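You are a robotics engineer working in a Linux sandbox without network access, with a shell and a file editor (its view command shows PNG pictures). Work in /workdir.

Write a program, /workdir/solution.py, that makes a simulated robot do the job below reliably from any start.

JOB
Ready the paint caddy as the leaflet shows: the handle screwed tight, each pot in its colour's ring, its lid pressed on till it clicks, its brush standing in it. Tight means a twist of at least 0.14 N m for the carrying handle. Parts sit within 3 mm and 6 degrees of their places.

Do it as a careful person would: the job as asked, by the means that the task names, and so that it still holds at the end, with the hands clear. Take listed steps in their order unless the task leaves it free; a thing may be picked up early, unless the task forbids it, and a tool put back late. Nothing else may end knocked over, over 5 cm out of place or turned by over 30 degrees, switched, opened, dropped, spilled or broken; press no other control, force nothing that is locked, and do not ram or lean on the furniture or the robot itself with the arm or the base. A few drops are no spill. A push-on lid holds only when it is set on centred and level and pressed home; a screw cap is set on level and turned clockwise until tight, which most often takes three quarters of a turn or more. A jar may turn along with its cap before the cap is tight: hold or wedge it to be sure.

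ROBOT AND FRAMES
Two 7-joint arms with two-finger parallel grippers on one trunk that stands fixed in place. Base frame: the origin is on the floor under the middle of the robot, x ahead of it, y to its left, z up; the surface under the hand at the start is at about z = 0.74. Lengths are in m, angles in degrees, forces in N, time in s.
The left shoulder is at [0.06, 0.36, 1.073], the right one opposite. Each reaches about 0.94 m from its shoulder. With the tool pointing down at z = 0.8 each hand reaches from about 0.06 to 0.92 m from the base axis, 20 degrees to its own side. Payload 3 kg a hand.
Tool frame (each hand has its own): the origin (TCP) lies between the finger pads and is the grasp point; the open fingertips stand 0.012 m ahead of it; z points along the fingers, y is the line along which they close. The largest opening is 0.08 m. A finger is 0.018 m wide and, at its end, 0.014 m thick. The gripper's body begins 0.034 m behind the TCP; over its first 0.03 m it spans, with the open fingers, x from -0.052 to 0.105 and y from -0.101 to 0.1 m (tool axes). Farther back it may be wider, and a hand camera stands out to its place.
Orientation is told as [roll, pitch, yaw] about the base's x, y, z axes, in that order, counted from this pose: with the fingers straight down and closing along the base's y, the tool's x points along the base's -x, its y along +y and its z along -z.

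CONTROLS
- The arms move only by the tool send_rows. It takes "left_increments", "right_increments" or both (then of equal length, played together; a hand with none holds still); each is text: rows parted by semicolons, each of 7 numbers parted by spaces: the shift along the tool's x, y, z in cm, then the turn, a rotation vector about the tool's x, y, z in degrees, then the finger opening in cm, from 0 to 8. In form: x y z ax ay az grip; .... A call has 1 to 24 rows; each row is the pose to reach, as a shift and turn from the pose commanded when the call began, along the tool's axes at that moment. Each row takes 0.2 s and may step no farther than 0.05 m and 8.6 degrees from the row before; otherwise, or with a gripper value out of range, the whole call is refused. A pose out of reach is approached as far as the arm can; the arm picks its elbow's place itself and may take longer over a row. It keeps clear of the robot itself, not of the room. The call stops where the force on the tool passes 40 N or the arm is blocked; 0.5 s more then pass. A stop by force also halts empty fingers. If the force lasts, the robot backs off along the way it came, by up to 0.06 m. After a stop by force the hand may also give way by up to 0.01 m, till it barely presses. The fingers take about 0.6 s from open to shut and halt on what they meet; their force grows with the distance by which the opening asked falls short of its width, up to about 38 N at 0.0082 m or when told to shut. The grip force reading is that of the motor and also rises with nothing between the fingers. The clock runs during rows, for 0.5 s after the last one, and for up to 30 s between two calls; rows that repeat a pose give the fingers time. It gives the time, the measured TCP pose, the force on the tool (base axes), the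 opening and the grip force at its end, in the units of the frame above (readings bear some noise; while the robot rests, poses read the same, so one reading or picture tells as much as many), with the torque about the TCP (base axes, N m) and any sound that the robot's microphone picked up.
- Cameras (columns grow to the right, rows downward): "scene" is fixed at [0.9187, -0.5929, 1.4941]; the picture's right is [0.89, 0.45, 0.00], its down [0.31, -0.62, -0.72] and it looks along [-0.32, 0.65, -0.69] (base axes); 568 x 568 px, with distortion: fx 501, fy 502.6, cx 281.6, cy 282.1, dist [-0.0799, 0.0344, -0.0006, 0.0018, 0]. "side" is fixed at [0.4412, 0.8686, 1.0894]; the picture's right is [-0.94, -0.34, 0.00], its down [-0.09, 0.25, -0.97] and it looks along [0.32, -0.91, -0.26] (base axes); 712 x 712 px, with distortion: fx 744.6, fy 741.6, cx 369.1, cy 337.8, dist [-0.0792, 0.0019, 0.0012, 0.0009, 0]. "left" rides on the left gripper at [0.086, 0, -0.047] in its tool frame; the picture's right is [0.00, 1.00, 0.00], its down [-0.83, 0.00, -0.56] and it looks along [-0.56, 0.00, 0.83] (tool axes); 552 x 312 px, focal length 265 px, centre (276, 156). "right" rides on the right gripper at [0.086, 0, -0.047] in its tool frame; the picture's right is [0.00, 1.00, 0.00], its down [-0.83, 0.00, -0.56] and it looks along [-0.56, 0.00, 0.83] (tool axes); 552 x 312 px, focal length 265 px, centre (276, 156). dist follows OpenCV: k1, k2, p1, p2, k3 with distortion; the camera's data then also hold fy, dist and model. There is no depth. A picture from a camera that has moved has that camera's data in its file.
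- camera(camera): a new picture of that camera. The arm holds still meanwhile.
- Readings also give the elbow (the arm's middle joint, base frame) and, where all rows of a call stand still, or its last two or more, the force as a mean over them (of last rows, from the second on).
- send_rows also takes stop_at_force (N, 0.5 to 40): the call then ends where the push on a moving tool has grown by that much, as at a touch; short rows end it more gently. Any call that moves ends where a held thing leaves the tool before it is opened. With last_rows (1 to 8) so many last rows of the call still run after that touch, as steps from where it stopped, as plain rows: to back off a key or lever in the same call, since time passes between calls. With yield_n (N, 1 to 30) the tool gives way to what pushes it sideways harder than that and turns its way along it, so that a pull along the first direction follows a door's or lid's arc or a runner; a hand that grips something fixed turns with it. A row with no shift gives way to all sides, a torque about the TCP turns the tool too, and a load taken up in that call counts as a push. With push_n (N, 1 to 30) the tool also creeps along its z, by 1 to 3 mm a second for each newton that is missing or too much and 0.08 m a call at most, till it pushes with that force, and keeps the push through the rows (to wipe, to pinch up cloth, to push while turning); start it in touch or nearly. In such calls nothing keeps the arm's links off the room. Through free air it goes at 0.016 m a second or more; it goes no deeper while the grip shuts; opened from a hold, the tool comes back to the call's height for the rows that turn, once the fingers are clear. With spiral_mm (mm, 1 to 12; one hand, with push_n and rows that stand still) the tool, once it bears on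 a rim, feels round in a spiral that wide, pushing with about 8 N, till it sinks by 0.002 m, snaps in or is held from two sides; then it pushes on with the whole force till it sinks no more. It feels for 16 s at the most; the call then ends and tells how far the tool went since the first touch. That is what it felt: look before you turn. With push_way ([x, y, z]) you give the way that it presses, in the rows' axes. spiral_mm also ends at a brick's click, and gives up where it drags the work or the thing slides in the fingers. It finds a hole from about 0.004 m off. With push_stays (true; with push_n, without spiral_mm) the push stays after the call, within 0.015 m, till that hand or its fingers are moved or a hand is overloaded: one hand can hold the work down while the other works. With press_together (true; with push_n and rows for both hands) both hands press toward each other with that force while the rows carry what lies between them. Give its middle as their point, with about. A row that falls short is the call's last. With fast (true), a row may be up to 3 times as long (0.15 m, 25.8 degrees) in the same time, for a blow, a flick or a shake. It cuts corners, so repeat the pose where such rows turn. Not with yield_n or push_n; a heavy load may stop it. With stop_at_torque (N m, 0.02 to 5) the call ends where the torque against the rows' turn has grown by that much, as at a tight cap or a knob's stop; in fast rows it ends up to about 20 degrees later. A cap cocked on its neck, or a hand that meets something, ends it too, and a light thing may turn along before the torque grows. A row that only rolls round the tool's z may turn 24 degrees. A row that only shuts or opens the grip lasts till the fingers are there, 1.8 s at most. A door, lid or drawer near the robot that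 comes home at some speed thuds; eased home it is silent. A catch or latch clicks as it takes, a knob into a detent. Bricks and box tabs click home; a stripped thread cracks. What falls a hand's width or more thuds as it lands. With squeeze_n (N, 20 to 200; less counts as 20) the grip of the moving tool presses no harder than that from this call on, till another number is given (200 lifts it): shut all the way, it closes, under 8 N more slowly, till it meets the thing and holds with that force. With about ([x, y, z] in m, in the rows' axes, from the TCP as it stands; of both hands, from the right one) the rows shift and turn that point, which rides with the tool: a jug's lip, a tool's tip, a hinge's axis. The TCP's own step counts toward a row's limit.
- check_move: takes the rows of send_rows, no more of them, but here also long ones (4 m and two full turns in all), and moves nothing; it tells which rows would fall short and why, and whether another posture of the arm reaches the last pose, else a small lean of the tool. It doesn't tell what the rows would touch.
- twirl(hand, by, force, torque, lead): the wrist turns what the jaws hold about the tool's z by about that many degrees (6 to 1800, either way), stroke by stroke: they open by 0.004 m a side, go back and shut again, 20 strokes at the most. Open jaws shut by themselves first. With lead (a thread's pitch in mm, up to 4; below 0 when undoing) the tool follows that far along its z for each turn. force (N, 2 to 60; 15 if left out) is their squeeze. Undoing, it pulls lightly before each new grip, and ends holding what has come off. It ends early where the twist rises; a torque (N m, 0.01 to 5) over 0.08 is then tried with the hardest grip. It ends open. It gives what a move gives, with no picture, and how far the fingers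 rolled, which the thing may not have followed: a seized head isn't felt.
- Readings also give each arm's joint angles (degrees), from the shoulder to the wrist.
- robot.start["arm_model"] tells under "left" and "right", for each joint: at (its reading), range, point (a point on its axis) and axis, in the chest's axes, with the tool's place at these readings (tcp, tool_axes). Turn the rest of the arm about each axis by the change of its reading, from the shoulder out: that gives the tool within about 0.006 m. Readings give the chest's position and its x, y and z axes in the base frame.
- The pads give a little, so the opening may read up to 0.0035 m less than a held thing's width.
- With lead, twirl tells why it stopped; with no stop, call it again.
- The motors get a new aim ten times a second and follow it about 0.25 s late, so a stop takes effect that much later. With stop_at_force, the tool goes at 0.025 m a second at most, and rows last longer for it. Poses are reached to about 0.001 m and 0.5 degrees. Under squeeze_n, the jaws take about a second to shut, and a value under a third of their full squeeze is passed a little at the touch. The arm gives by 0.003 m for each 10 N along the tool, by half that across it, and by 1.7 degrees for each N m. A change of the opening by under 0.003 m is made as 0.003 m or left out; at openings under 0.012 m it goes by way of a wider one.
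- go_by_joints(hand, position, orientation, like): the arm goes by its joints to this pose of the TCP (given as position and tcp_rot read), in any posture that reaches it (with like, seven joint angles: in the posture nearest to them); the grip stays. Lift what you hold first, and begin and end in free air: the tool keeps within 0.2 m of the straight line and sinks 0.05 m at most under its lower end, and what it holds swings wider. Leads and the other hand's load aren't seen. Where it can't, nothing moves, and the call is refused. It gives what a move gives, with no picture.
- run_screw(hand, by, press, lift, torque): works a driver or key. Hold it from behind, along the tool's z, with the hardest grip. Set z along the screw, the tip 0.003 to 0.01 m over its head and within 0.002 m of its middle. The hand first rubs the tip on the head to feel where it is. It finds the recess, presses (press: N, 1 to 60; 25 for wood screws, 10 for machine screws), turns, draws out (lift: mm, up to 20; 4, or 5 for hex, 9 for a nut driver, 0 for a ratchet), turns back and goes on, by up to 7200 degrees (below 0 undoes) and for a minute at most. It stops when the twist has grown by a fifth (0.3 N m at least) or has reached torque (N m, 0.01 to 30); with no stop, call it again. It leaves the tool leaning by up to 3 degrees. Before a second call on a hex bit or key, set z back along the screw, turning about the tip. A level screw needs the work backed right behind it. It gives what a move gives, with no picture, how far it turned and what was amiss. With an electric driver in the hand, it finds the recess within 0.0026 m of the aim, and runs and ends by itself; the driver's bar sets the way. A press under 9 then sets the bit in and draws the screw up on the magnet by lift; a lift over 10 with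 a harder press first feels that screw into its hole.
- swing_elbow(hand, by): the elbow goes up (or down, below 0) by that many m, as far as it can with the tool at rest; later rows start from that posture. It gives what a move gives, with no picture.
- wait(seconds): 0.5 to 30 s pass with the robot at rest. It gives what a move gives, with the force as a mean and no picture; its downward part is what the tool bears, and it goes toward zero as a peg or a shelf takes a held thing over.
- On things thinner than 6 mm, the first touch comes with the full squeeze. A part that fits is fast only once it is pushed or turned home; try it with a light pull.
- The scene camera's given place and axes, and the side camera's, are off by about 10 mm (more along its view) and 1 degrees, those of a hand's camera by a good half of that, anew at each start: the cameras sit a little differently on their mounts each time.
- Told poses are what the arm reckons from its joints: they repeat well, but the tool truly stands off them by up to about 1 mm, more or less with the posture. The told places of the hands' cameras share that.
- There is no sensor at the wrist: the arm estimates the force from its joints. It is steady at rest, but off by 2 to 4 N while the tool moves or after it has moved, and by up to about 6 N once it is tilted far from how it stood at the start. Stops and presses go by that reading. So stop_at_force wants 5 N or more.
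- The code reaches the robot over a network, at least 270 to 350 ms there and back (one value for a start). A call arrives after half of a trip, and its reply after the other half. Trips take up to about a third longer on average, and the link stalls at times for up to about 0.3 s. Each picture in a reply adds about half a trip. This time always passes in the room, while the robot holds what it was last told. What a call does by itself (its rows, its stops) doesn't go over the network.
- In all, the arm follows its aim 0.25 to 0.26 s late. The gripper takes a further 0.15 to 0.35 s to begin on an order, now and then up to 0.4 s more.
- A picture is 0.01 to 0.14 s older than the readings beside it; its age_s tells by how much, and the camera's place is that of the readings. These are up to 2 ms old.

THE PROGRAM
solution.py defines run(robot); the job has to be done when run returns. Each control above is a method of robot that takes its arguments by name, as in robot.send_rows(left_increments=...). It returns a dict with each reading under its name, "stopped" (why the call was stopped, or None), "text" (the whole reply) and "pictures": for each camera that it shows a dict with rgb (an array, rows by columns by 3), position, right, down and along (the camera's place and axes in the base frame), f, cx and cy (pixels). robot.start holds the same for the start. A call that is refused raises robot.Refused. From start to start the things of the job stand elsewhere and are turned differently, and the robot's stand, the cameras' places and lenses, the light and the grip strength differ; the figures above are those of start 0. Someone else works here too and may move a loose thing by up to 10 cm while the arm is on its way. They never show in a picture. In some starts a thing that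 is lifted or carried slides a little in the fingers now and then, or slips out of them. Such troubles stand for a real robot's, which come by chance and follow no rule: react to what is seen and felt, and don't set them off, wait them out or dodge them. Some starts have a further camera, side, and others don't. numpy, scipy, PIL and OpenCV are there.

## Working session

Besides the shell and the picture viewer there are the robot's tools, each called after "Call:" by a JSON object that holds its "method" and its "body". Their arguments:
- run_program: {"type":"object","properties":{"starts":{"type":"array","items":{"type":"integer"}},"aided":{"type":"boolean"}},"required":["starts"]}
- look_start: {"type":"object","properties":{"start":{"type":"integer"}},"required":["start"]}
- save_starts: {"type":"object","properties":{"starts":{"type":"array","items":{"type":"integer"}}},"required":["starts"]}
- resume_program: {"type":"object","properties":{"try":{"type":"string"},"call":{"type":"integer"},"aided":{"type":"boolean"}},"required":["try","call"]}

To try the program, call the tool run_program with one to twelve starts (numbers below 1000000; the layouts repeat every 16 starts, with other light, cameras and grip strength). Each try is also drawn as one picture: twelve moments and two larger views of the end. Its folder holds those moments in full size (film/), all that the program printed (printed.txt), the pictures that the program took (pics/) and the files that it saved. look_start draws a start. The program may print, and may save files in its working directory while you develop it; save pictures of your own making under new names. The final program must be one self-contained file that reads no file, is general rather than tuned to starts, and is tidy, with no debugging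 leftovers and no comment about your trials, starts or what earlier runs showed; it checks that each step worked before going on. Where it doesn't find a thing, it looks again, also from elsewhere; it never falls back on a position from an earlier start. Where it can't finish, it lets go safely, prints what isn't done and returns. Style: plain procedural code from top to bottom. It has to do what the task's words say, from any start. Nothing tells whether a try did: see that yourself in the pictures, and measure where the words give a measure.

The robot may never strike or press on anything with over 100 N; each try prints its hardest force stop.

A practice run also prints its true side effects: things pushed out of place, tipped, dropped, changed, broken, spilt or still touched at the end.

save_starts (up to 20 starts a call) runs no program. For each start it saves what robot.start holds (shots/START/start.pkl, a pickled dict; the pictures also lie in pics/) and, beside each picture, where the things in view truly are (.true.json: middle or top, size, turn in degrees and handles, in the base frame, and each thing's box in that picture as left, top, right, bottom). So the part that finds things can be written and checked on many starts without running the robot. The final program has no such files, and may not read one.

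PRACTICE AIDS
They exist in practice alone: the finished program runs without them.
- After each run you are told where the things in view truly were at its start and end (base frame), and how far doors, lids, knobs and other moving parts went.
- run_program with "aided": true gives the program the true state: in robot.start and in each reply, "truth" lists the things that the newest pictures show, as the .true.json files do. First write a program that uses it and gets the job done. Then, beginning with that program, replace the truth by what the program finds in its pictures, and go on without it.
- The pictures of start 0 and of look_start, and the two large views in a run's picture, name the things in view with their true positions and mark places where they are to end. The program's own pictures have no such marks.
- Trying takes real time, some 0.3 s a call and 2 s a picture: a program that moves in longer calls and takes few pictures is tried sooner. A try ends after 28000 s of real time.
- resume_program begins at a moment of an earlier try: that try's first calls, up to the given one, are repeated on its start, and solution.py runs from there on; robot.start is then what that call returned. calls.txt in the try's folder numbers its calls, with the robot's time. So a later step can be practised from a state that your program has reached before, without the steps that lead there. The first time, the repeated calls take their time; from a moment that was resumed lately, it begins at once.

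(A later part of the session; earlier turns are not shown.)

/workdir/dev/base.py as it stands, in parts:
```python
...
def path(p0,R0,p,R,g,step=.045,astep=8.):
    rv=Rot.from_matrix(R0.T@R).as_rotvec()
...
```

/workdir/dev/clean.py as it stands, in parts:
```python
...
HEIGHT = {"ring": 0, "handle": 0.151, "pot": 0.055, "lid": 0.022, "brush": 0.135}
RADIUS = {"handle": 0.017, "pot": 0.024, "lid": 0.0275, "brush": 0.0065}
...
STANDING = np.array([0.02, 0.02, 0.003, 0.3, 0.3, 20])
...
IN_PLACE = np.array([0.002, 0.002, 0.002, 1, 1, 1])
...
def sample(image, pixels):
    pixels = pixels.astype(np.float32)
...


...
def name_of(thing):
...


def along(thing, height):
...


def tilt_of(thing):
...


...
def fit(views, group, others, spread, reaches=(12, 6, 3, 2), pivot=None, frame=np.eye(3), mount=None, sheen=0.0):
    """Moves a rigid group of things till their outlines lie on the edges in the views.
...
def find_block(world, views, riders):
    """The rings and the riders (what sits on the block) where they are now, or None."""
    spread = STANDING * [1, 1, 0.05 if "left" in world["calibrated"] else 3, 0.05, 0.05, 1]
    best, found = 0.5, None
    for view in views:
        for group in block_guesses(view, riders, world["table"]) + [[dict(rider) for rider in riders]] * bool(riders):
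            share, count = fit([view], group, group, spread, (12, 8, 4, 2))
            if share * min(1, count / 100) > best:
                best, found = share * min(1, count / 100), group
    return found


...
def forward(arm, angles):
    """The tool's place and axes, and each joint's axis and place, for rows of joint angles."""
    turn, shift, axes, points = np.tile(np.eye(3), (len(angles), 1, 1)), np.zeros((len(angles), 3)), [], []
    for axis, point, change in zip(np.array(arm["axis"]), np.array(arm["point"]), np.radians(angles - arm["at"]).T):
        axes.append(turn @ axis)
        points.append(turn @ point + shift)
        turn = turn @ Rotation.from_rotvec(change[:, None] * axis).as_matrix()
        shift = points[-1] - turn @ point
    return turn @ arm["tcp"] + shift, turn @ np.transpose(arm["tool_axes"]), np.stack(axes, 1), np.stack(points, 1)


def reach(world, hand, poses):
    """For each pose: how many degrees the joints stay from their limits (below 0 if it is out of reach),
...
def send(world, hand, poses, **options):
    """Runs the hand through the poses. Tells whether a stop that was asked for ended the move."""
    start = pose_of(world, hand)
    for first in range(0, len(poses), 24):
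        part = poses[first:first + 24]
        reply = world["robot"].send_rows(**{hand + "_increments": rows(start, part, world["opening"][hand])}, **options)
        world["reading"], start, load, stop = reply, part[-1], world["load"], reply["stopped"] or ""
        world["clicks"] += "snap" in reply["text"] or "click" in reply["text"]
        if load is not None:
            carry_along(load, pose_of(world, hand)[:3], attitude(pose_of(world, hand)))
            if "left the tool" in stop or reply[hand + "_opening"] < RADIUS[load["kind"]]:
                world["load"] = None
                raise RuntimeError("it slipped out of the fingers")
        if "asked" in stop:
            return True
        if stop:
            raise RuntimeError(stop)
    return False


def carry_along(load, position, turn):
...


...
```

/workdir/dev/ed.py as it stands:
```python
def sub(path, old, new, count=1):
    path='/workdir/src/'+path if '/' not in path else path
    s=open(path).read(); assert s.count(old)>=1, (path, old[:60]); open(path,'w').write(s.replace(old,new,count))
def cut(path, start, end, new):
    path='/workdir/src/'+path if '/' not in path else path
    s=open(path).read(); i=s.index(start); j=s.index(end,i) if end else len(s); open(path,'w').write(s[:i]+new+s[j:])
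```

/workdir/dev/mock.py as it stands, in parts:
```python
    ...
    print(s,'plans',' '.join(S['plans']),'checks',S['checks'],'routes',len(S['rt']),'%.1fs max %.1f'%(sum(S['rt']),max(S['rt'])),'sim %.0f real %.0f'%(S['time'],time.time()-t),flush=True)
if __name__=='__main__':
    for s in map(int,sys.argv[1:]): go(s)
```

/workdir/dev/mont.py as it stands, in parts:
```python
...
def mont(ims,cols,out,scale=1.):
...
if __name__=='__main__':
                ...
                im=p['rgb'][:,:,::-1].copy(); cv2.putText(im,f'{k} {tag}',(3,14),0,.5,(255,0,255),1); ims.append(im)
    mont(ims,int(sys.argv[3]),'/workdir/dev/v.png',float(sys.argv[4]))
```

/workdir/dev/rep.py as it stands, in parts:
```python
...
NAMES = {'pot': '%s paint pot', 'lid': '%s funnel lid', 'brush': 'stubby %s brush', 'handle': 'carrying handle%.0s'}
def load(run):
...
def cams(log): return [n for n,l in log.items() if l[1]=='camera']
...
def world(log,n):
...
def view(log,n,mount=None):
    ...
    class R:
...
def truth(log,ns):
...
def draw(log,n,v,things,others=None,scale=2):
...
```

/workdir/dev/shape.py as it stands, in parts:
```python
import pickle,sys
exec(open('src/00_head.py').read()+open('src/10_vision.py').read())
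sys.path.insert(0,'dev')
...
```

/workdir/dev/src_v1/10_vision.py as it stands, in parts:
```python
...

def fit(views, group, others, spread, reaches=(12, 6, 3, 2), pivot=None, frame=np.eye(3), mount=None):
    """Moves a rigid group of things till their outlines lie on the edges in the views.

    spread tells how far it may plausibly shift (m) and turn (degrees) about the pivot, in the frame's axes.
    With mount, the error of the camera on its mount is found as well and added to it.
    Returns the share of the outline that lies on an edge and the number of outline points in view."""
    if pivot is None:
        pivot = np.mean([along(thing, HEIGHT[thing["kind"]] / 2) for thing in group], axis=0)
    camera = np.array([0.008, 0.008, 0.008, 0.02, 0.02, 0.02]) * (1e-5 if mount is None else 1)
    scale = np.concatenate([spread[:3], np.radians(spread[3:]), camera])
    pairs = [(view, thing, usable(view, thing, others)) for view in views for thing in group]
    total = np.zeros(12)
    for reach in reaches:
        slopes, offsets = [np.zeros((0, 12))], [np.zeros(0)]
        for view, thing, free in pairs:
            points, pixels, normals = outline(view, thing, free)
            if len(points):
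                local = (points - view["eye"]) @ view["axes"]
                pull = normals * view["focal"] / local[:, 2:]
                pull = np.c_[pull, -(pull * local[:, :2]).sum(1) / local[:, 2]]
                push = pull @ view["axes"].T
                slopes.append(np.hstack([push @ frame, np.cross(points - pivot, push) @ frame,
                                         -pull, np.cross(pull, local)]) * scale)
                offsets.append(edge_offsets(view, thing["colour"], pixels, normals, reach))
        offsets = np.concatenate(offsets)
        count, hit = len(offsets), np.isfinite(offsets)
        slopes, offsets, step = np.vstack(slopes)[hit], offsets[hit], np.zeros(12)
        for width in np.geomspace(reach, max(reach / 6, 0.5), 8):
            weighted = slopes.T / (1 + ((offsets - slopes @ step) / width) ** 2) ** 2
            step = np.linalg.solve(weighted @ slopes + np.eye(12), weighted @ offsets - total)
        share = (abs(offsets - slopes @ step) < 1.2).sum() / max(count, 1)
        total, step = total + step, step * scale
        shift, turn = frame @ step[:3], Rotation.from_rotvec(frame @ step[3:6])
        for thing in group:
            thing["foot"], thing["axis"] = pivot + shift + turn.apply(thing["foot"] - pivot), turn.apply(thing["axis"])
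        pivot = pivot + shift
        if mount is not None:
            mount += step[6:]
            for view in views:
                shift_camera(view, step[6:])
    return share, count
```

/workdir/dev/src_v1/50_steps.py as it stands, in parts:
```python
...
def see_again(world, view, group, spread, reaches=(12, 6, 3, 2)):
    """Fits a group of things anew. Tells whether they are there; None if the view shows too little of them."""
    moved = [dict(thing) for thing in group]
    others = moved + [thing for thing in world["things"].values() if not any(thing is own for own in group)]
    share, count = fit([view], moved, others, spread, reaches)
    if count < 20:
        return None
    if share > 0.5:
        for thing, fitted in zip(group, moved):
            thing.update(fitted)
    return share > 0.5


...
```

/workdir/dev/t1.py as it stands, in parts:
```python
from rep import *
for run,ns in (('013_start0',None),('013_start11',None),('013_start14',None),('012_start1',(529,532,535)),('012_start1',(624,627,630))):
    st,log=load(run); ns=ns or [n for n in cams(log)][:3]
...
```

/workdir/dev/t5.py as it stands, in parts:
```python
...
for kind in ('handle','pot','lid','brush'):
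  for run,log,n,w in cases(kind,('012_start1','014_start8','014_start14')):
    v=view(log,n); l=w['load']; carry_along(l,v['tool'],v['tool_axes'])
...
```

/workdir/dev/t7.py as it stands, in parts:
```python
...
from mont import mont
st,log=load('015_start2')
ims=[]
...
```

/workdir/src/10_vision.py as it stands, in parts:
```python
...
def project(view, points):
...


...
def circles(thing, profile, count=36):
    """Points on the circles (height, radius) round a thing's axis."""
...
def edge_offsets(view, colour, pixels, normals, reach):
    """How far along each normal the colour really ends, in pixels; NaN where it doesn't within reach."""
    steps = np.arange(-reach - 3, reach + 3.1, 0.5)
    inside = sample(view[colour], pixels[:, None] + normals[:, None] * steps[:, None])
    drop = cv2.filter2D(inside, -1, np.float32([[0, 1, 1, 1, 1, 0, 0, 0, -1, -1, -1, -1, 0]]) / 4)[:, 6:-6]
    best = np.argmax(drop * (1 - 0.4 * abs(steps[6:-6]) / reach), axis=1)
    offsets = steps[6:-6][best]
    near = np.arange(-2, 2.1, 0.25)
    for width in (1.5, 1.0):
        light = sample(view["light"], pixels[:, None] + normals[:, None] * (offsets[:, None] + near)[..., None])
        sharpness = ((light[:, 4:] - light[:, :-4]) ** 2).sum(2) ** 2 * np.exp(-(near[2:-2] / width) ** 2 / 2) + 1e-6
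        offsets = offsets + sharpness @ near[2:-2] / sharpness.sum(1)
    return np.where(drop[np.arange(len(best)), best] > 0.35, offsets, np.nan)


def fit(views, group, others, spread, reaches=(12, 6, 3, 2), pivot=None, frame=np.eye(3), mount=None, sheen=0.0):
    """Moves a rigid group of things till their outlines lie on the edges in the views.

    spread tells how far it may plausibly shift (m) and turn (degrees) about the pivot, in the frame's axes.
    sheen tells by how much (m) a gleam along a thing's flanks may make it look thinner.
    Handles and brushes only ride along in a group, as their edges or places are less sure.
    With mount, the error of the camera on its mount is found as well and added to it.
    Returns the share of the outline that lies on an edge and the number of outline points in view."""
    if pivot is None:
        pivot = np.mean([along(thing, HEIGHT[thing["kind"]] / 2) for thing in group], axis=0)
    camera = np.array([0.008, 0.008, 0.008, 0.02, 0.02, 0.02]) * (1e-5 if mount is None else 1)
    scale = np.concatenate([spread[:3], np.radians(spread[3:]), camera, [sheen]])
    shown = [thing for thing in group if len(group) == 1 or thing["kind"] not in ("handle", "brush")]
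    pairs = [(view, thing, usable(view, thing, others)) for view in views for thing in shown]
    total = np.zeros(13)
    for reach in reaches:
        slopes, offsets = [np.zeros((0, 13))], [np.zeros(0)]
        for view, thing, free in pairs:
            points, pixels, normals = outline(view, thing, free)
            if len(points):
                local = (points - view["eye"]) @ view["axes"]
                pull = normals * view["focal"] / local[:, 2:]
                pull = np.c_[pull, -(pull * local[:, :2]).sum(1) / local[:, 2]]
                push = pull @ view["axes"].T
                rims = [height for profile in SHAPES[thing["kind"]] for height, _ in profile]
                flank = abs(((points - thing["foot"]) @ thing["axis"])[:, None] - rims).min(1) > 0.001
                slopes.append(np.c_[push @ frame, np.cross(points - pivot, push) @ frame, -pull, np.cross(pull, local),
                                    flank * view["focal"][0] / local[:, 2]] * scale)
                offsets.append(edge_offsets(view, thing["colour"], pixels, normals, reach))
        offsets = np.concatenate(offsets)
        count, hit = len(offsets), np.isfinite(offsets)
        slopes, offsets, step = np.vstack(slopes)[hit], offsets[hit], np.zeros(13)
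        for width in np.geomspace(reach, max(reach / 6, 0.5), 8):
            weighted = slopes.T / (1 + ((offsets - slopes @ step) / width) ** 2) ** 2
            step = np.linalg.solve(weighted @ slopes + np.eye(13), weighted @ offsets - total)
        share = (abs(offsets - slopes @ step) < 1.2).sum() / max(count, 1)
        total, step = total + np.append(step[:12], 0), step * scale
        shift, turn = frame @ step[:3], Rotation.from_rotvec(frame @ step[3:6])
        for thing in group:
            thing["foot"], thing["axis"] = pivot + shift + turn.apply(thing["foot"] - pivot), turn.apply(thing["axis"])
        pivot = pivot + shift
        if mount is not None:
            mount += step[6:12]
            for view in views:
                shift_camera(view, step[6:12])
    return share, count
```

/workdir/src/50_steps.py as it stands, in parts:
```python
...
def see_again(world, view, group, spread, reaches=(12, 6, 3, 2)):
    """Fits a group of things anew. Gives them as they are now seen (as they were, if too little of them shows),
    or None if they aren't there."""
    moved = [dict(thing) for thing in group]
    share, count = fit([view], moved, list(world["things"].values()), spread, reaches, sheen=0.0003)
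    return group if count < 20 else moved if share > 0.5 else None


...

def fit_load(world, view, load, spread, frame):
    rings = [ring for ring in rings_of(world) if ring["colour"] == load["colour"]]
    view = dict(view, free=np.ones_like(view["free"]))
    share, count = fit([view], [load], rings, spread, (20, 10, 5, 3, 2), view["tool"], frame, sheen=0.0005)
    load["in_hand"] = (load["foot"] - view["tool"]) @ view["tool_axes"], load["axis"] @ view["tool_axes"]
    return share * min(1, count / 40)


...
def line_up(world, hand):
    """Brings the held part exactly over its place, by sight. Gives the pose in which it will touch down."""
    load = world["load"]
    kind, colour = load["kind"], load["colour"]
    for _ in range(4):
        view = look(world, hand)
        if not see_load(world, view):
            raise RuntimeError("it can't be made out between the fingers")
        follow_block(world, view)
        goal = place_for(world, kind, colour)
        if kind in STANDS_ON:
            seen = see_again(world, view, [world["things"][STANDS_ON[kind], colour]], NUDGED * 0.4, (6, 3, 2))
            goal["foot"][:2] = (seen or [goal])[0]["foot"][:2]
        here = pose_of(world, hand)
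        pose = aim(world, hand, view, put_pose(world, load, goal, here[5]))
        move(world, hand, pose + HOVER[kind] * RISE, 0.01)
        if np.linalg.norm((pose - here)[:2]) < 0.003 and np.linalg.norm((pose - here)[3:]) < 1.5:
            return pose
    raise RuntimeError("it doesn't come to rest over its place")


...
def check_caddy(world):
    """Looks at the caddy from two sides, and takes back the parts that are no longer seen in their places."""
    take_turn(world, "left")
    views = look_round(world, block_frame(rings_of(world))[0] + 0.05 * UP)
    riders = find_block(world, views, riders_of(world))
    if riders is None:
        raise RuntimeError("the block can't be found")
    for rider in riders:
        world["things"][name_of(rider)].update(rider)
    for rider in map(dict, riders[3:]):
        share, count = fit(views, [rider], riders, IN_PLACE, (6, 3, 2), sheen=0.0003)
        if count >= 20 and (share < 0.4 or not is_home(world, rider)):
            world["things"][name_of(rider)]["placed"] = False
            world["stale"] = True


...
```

```bash
cd /workdir; cat > dev/ev1.py <<'E'
from rep import *
import os
def dataset():
    if os.path.exists('/tmp/ds.pkl'): return pickle.load(open('/tmp/ds.pkl','rb'))
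    out=[]
    for run in ('012_start1','013_start0','013_start11','013_start14','013_start8','014_start8','014_start14','015_start2'):
        st,log=load(run)
        for n in cams(log):
            if log[n][4] is None or (run=='014_start14' and n>420): continue
            w=world(log,n); h=log[n][2]['camera']
            if h not in w['calibrated']: continue
            v=view(log,n); tr=truth(log,[n])
            things=list(w['things'].values())
            for name,t in w['things'].items():
                if name[0]=='ring': continue
                x=tr.get(NAMES[name[0]]%name[1])
                if not x: continue
                t=dict(t); held=w['load'] is not None and name_of(w['load'])==name
                if held: carry_along(t,v['tool'],v['tool_axes'])
                c=along(t,HEIGHT[name[0]]/2); loc=(c-v['tool'])@v['tool_axes']
                if np.linalg.norm(c-x['centre'])>0.006 or abs(loc[1])>0.01 or np.linalg.norm(loc)>0.14 or t.get('placed'): continue
                out.append(dict(run=run,n=n,h=h,t=t,held=held,true=np.array(x['centre']),tilt=x['tilt'],things=things,pic=log[n],near=w['reading'][h+'_opening']<2*RADIUS[name[0]]+0.002))
    pickle.dump(out,open('/tmp/ds.pkl','wb')); return out
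def getview(d): return view({d['n']:d['pic']},d['n'])
old=C.edge_offsets
def evaluate(variants,verbose=False):
    ds=dataset(); R={k:[] for k in variants}; rng=np.random.default_rng(0)
    for d in ds:
        v=getview(d); t=d['t']; noise=rng.normal(size=3)*[.0015,.0015,.0007]
        others=d['things']
        if d['near']: v['free']=np.ones_like(v['free']); others=[o for o in others if o['kind']=='ring' and o['colour']==t['colour']]
        for k,(f,sheen) in variants.items():
            C.edge_offsets=f; g=dict(t,foot=t['foot']+noise)
            sp=np.array([.005,.005,.005,2,2,2]) if d['near'] else STANDING*[1,1,.3,1,1,1]
            sh,cnt=fit([v],[g],others,sp,(20,10,5,3,2),sheen=sheen)
            e=(along(g,HEIGHT[t['kind']]/2)-d['true'])*1000
            R[k].append((sh,cnt,*e,np.degrees(np.arccos(np.clip(g['axis']@t['axis'],-1,1))),abs(tilt_of(g)-d['tilt'])))
    key=[(d['t']['kind'],d['near']) for d in ds]; grp=[(d['run'],d['h']) for d in ds]
    for k in R:
        A=np.array(R[k])
        for g in set(grp):
            m=np.array([x==g for x in grp]); A[m,2:5]-=np.median(A[m,2:5],0)
        print(k)
        for kk in sorted(set(key)):
            m=np.array([x==kk for x in key])&(A[:,1]>=20); a=A[m]; e=np.linalg.norm(a[:,2:5],axis=1)
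            print('   %-7s %-5s n=%2d share med %.2f p10 %.2f min %.2f | err med %.1f p90 %.1f max %.1f | tilt err med %.1f max %.1f'%(kk[0],'held' if kk[1] else 'free',m.sum(),np.median(a[:,0]),np.percentile(a[:,0],10),a[:,0].min(),np.median(e),np.percentile(e,90),e.max(),np.median(a[:,6]),a[:,6].max()))
        R[k]=A
    C.edge_offsets=old
    return ds,R
def make(fade,sat,gate0=0.35,decay=0.5):
    def edge_offsets(view, colour, pixels, normals, reach):
        steps = np.arange(-reach - 10, reach + 3.1, 0.5)
        spots = pixels[:, None] + normals[:, None] * steps[:, None]
        inside = cv2.blur(sample(view[colour], spots), (3, 3), borderType=cv2.BORDER_REPLICATE) if False else cv2.blur(sample(view[colour], spots), (4, 1))
        tone = np.sqrt(sample(view["light"], spots))
        n=len(steps)
        within = np.max([inside[:, 20 - k:n - 6 - k] * (1 - decay * max(k-3,0) / (2*fade-3)) for k in range(3, 2*fade+1)], axis=0)
        drop = within - inside[:, 24:n - 2]
        sharp = np.linalg.norm(tone[:, 22:n - 4] - tone[:, 18:n - 8], axis=2)
        score = np.maximum(drop, 0) * sharp / (sharp + sat)
        best = np.argmax(score * (1 - 0.4 * abs(steps[20:-6]) / reach), axis=1)
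        offsets = steps[20:-6][best]
        near = np.arange(-2, 2.1, 0.25)
        for width in (1.5, 1.0):
            light = sample(view["light"], pixels[:, None] + normals[:, None] * (offsets[:, None] + near)[..., None])
            sharpness = ((light[:, 4:] - light[:, :-4]) ** 2).sum(2) ** 2 * np.exp(-(near[2:-2] / width) ** 2 / 2) + 1e-6
            offsets = offsets + sharpness @ near[2:-2] / sharpness.sum(1)
        return np.where(score[np.arange(len(best)), best] > gate0, offsets, np.nan)
    return edge_offsets
if __name__=='__main__':
    t=time.time()
    evaluate({'old':(old,0.0004),'f8 s2':(make(8,2,0.2),0.0),'f8 s4':(make(8,4,0.13),0.0),'f8 s2 sheen':(make(8,2,0.2),0.0003)}); print(time.time()-t)
E
python3 dev/ev1.py
```

```text
old
   brush   free  n=15 share med 0.98 p10 0.82 min 0.69 | err med 2.3 p90 5.3 max 7.7 | tilt err med 0.1 max 4.8
   brush   held  n=17 share med 0.93 p10 0.88 min 0.83 | err med 1.0 p90 2.2 max 4.2 | tilt err med 0.7 max 1.9
   handle  free  n=25 share med 0.68 p10 0.60 min 0.53 | err med 0.8 p90 1.3 max 2.0 | tilt err med 0.1 max 0.5
   handle  held  n= 6 share med 0.87 p10 0.74 min 0.62 | err med 1.3 p90 4.5 max 5.2 | tilt err med 0.3 max 2.0
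   lid     free  n=18 share med 0.98 p10 0.88 min 0.85 | err med 0.9 p90 1.3 max 1.5 | tilt err med 0.1 max 0.1
   lid     held  n=14 share med 0.70 p10 0.64 min 0.52 | err med 1.1 p90 3.1 max 5.1 | tilt err med 0.5 max 3.6
   pot     free  n=23 share med 0.97 p10 0.78 min 0.47 | err med 0.6 p90 1.1 max 1.5 | tilt err med 0.1 max 179.7
   pot     held  n=21 share med 0.93 p10 0.75 min 0.72 | err med 0.9 p90 1.1 max 2.1 | tilt err med 0.9 max 179.8
f8 s2
   brush   free  n=15 share med 0.98 p10 0.89 min 0.57 | err med 1.3 p90 1.9 max 2.5 | tilt err med 0.1 max 4.9
   brush   held  n=17 share med 0.91 p10 0.88 min 0.86 | err med 0.8 p90 1.4 max 2.1 | tilt err med 0.5 max 1.8
   handle  free  n=25 share med 0.76 p10 0.61 min 0.53 | err med 0.9 p90 1.4 max 1.9 | tilt err med 0.1 max 0.5
   handle  held  n= 6 share med 0.85 p10 0.80 min 0.77 | err med 2.5 p90 2.9 max 3.1 | tilt err med 0.6 max 0.8
   lid     free  n=18 share med 0.99 p10 0.96 min 0.93 | err med 0.7 p90 1.2 max 1.3 | tilt err med 0.1 max 0.2
   lid     held  n=14 share med 0.73 p10 0.61 min 0.47 | err med 1.1 p90 2.8 max 6.7 | tilt err med 0.4 max 4.0
   pot     free  n=23 share med 0.97 p10 0.83 min 0.72 | err med 0.6 p90 1.0 max 1.2 | tilt err med 0.1 max 179.7
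   pot     held  n=21 share med 0.93 p10 0.85 min 0.79 | err med 0.8 p90 1.1 max 1.3 | tilt err med 0.8 max 179.8
f8 s4
   brush   free  n=15 share med 0.99 p10 0.89 min 0.58 | err med 1.3 p90 1.9 max 2.6 | tilt err med 0.1 max 4.9
   brush   held  n=17 share med 0.91 p10 0.87 min 0.86 | err med 0.8 p90 1.4 max 2.1 | tilt err med 0.5 max 1.8
   handle  free  n=25 share med 0.76 p10 0.62 min 0.53 | err med 0.9 p90 1.4 max 2.0 | tilt err med 0.1 max 0.5
   handle  held  n= 6 share med 0.85 p10 0.80 min 0.76 | err med 2.5 p90 2.9 max 3.0 | tilt err med 0.7 max 0.8
   lid     free  n=18 share med 0.99 p10 0.96 min 0.93 | err med 0.7 p90 1.2 max 1.3 | tilt err med 0.1 max 0.2
   lid     held  n=14 share med 0.74 p10 0.62 min 0.48 | err med 1.1 p90 3.9 max 5.9 | tilt err med 0.3 max 4.3
   pot     free  n=23 share med 0.98 p10 0.82 min 0.71 | err med 0.5 p90 1.0 max 1.3 | tilt err med 0.1 max 179.7
   pot     held  n=21 share med 0.92 p10 0.87 min 0.84 | err med 0.9 p90 1.1 max 1.3 | tilt err med 0.8 max 179.8
f8 s2 sheen
   brush   free  n=15 share med 0.99 p10 0.85 min 0.69 | err med 2.0 p90 3.9 max 5.8 | tilt err med 0.1 max 4.8
   brush   held  n=17 share med 0.92 p10 0.88 min 0.87 | err med 0.9 p90 2.1 max 4.2 | tilt err med 0.4 max 1.9
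   handle  free  n=25 share med 0.76 p10 0.62 min 0.54 | err med 0.8 p90 1.1 max 2.0 | tilt err med 0.1 max 0.5
   handle  held  n= 6 share med 0.86 p10 0.75 min 0.70 | err med 2.2 p90 2.8 max 3.1 | tilt err med 0.5 max 0.9
   lid     free  n=18 share med 0.99 p10 0.97 min 0.96 | err med 0.9 p90 1.2 max 1.6 | tilt err med 0.0 max 0.1
   lid     held  n=14 share med 0.73 p10 0.62 min 0.48 | err med 1.2 p90 3.0 max 4.9 | tilt err med 0.4 max 4.0
   pot     free  n=23 share med 0.98 p10 0.84 min 0.72 | err med 0.7 p90 1.1 max 1.3 | tilt err med 0.1 max 179.7
   pot     held  n=21 share med 0.92 p10 0.85 min 0.79 | err med 0.7 p90 1.0 max 1.2 | tilt err med 0.8 max 179.8
11.149715423583984
```

```bash
cd /workdir; cat > dev/t8.py <<'E'
from ev1 import *
from mont import mont
import rep
f=make(8,2,0.2); C.edge_offsets=f; rep.edge_offsets=f
ds=dataset(); ims=[]; seen={}
for d in ds:
    t=d['t']; key=(t['kind'],d['near'],d['run'],d['near'] and t['colour'])
    if (t['kind'],d['near']) not in (('handle',False),('handle',True),('lid',True)) or key in seen: continue
    seen[key]=1
    v=getview(d); others=d['things']
    if d['near']: v['free']=np.ones_like(v['free']); others=[o for o in others if o['kind']=='ring' and o['colour']==t['colour']]
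    g=dict(t); sp=np.array([.005,.005,.005,2,2,2]) if d['near'] else STANDING*[1,1,.3,1,1,1]
    sh,cnt=fit([v],[g],others,sp,(20,10,5,3,2))
    im=draw({d['n']:d['pic']},d['n'],v,[g],others or [g],scale=2)[:,330:774]
    if t['kind']=='lid': im=im[312:]
    im=im.copy(); cv2.putText(im,'%s %d %.2f'%(d['run'][:3],d['n'],sh),(3,14),0,.5,(255,0,255),1); ims.append((t['kind'],im))
a=[i for k,i in ims if k=='handle'][:8]; b=[i for k,i in ims if k=='lid'][:8]
mont(a,4,'/tmp/a.png'); mont(b,4,'/tmp/b.png'); cv2.imwrite('dev/v.png',np.vstack([cv2.imread('/tmp/a.png'),cv2.imread('/tmp/b.png')]))
E
python3 dev/t8.py
```

```text
(no output)
```

View /workdir/dev/v.png

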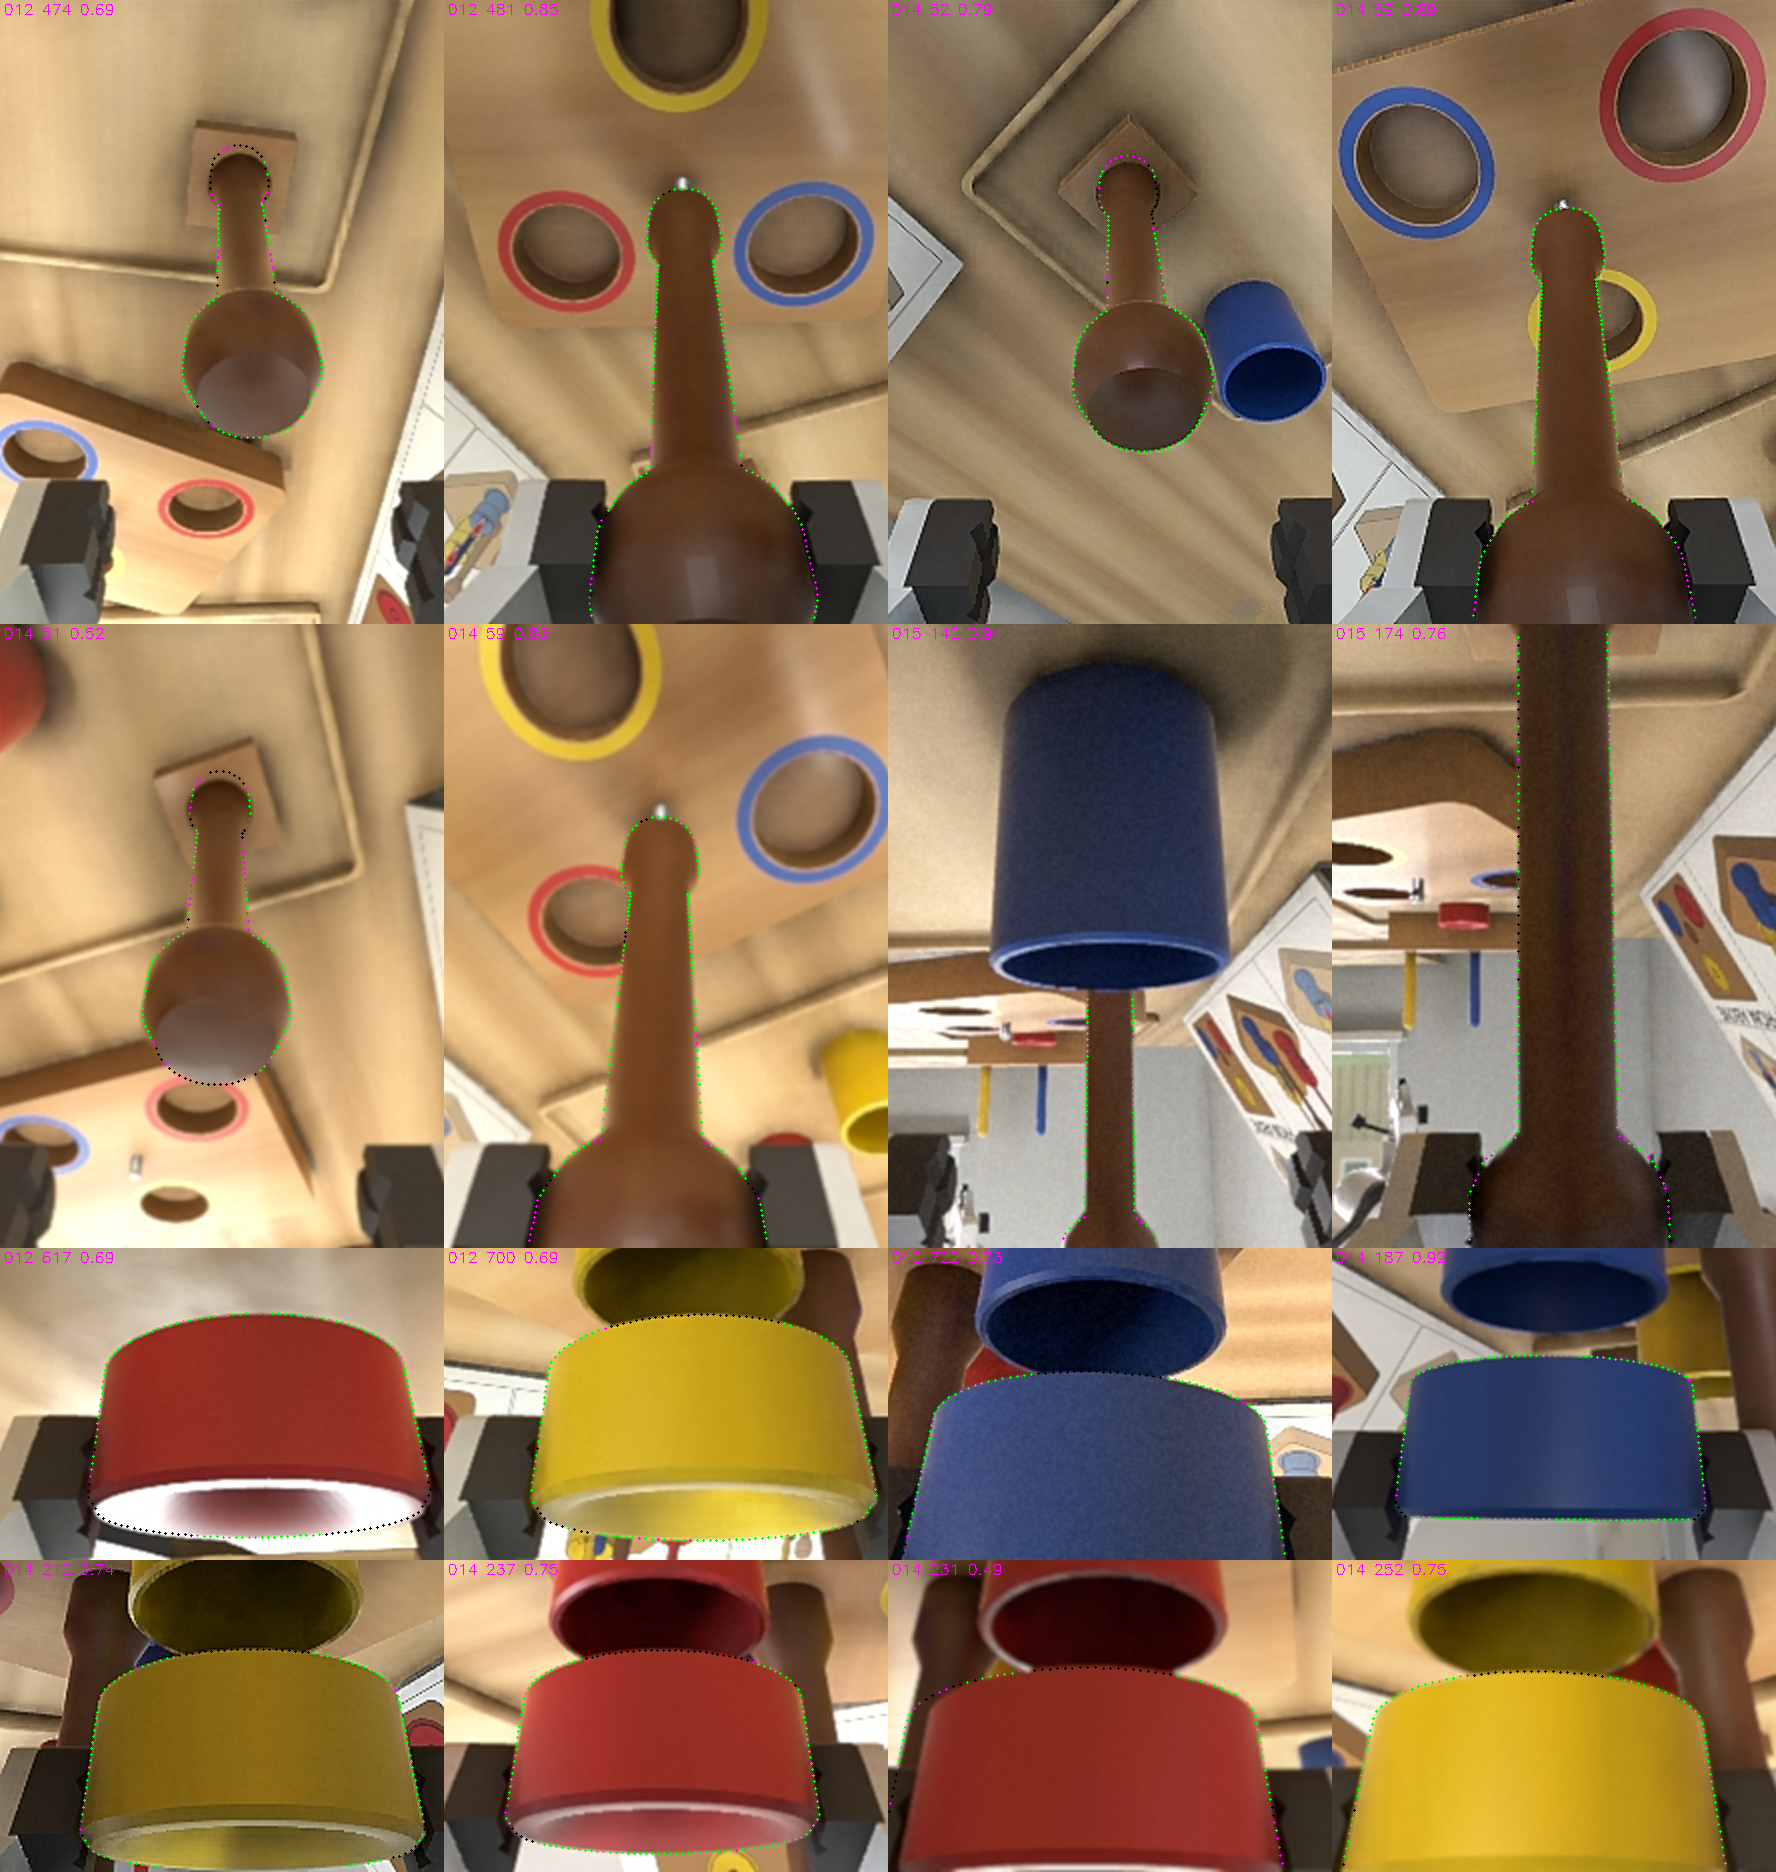

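```bash
cd /workdir; cat > /tmp/e.py <<'E'
import sys; sys.path.insert(0,'dev')
from ed import *
cut('10_vision.py','def edge_offsets','    near = np.arange(-2, 2.1','''def edge_offsets(view, colour, pixels, normals, reach):
    """How far along each normal a thing really ends, in pixels; NaN where it doesn't within reach.
    Its edge is a sharp change of light with its colour on the inner side only, where a gleam may pale it."""
    steps = np.arange(-reach - 10, reach + 3.1, 0.5)
    spots = pixels[:, None] + normals[:, None] * steps[:, None]
    share, tone = cv2.blur(sample(view[colour], spots), (4, 1)), np.sqrt(sample(view["light"], spots))
    inside = np.max([share[:, 20 - back:-6 - back] * (1 - (back - 3) / 26) for back in range(3, 17)], axis=0)
    change = np.linalg.norm(tone[:, 22:-4] - tone[:, 18:-8], axis=2)
    score = (inside - share[:, 24:-2]) * change / (change + 2)
    best = np.argmax(score * (1 - 0.4 * abs(steps[20:-6]) / reach), axis=1)
    offsets = steps[20:-6][best]
''')
sub('10_vision.py','np.where(drop[np.arange(len(best)), best] > 0.35,','np.where(score[np.arange(len(best)), best] > 0.2,')
sub('10_vision.py',', mount=None, sheen=0.0):',', mount=None):')
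sub('10_vision.py','''    sheen tells by how much (m) a gleam along a thing's flanks may make it look thinner.\n''','')
sub('10_vision.py','camera, [sheen]])','camera])')
sub('10_vision.py','np.zeros(13)','np.zeros(12)',9)
sub('10_vision.py','np.zeros((0, 13))','np.zeros((0, 12))')
sub('10_vision.py','np.eye(13)','np.eye(12)')
cut('10_vision.py','                rims = [height','                offsets.append(edge','''                slopes.append(np.c_[push @ frame, np.cross(points - pivot, push) @ frame, -pull, np.cross(pull, local)] * scale)
''')
sub('10_vision.py','total + np.append(step[:12], 0), step','total + step, step')
sub('10_vision.py','step[6:12]','step[6:]',9)
sub('50_steps.py',', reaches, sheen=0.0003)',', reaches)')
sub('50_steps.py',', frame, sheen=0.0005)',', frame)')
sub('50_steps.py',', (6, 3, 2), sheen=0.0003)',', (6, 3, 2))')
E
python3 /tmp/e.py; dev/build.sh; cat > dev/t9.py <<'E'
from rep import *
rad=np.arange(0.001,0.0281,0.001)
def prof(v,t,h):
    pts=circles(t,[(h,r) for r in rad],24); px=project(v,pts)
    if (sample(v['free'],px[None])[0]==0).any(): return None
    L=np.log(sample(v['light'],px[None])[0].max(1)+2).reshape(len(rad),24); return L
rows_=[]
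for run in ('014_start8','014_start14','015_start2'):
    st,log=load(run)
    for n in cams(log):
        if log[n][4] is None or n>330: continue
        w=world(log,n); h=log[n][2]['camera']
        if h not in w['calibrated'] or w['load']: continue
        v=view(log,n); tr=truth(log,[n])
        for name,t in w['things'].items():
            if name[0] not in ('pot','lid') or t.get('placed'): continue
            x=tr.get(NAMES[name[0]]%name[1]); t=dict(t); H=HEIGHT[name[0]]
            if not x or np.linalg.norm(along(t,H/2)-x['centre'])>0.005: continue
            sh,c=fit([v],[t],list(w['things'].values()),IN_PLACE,(4,2))
            if sh<0.7 or c<25: continue
            if x['tilt']>170 and t['axis'][2]>0 or 80<x['tilt']<100 and t['axis'][1]<0: t.update(foot=along(t,H),axis=-t['axis'])
            for end,sg in ((0,-1),(H,1)):
                d=v['eye']-along(t,end); dist=np.linalg.norm(d); cs=sg*d@t['axis']/dist
                if cs<0.35: continue
                L=prof(v,t,end)
                if L is None: continue
                R=RADIUS[name[0]]
                rough=abs(np.diff(L[(rad>0.0095)&(rad<R-0.0009)],axis=0)).sum(0).mean()
                out=abs(np.diff(L[(rad>R-0.0065)&(rad<R-0.0009)],axis=0)).sum(0).mean()
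                rows_.append((name[0],'top' if end else 'bottom',name[1],run[:3]+run[9:],n,cs,dist,rough,out,L[(rad>R-0.0025)&(rad<R-0.0005)].mean()-L[(rad>R-0.0075)&(rad<R-0.0035)].mean()))
for k in (('pot','top'),('pot','bottom'),('lid','top'),('lid','bottom')):
    r=[x for x in rows_ if x[:2]==k]; A=np.array([x[7:] for x in r]); print(k,len(r)); print(np.percentile(A,[0,5,50,95,100],axis=0).T.round(2))
    if k[1]=='bottom':
        for x in r[:14]: print('    ',x[2:5],np.round(x[5:],2))
E
python3 dev/t9.py
```

```text
1209 dev/clean.py
('pot', 'top') 48
[[1.39 1.57 1.94 2.87 3.1 ]
 [1.11 1.23 1.57 2.34 2.42]
 [0.89 0.99 1.31 1.85 1.9 ]]
('pot', 'bottom') 14
[[ 0.18  0.18  0.26  0.44  0.46]
 [ 0.13  0.14  0.19  0.31  0.33]
 [-0.17 -0.14 -0.08 -0.04 -0.04]]
     ('red', '0152', 90) [ 0.73  0.2   0.26  0.19 -0.07]
     ('red', '0152', 93) [ 0.72  0.21  0.43  0.29 -0.05]
     ('red', '0152', 111) [ 0.9   0.19  0.46  0.33 -0.17]
     ('red', '0152', 114) [ 0.65  0.27  0.38  0.28 -0.12]
     ('red', '0152', 130) [ 0.73  0.42  0.27  0.2  -0.11]
     ('red', '0152', 133) [ 0.73  0.42  0.21  0.17 -0.08]
     ('red', '0152', 139) [ 0.59  0.52  0.3   0.23 -0.09]
     ('red', '0152', 158) [ 0.72  0.42  0.2   0.15 -0.07]
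     ('red', '0152', 161) [ 0.72  0.42  0.26  0.18 -0.09]
     ('red', '0152', 167) [ 0.59  0.52  0.28  0.21 -0.07]
     ('red', '0152', 185) [ 0.58  0.24  0.19  0.13 -0.04]
     ('red', '0152', 203) [ 0.72  0.42  0.18  0.14 -0.04]
     ('red', '0152', 206) [ 0.72  0.42  0.26  0.18 -0.1 ]
     ('red', '0152', 212) [ 0.59  0.52  0.24  0.18 -0.06]
('lid', 'top') 71
[[ 0.43  0.47  0.78  1.19  1.73]
 [ 0.07  0.1   0.25  0.36  0.54]
 [-0.29 -0.28 -0.13  0.11  0.25]]
('lid', 'bottom') 4
[[1.36 1.36 1.42 1.72 1.77]
 [0.5  0.5  0.55 0.65 0.67]
 [0.44 0.44 0.47 0.5  0.51]]
     ('yellow', '0152', 130) [0.6  0.49 1.45 0.56 0.51]
     ('yellow', '0152', 158) [0.59 0.49 1.36 0.54 0.44]
     ('yellow', '0152', 185) [0.75 0.32 1.77 0.67 0.5 ]
     ('yellow', '0152', 203) [0.59 0.49 1.39 0.5  0.45]
```

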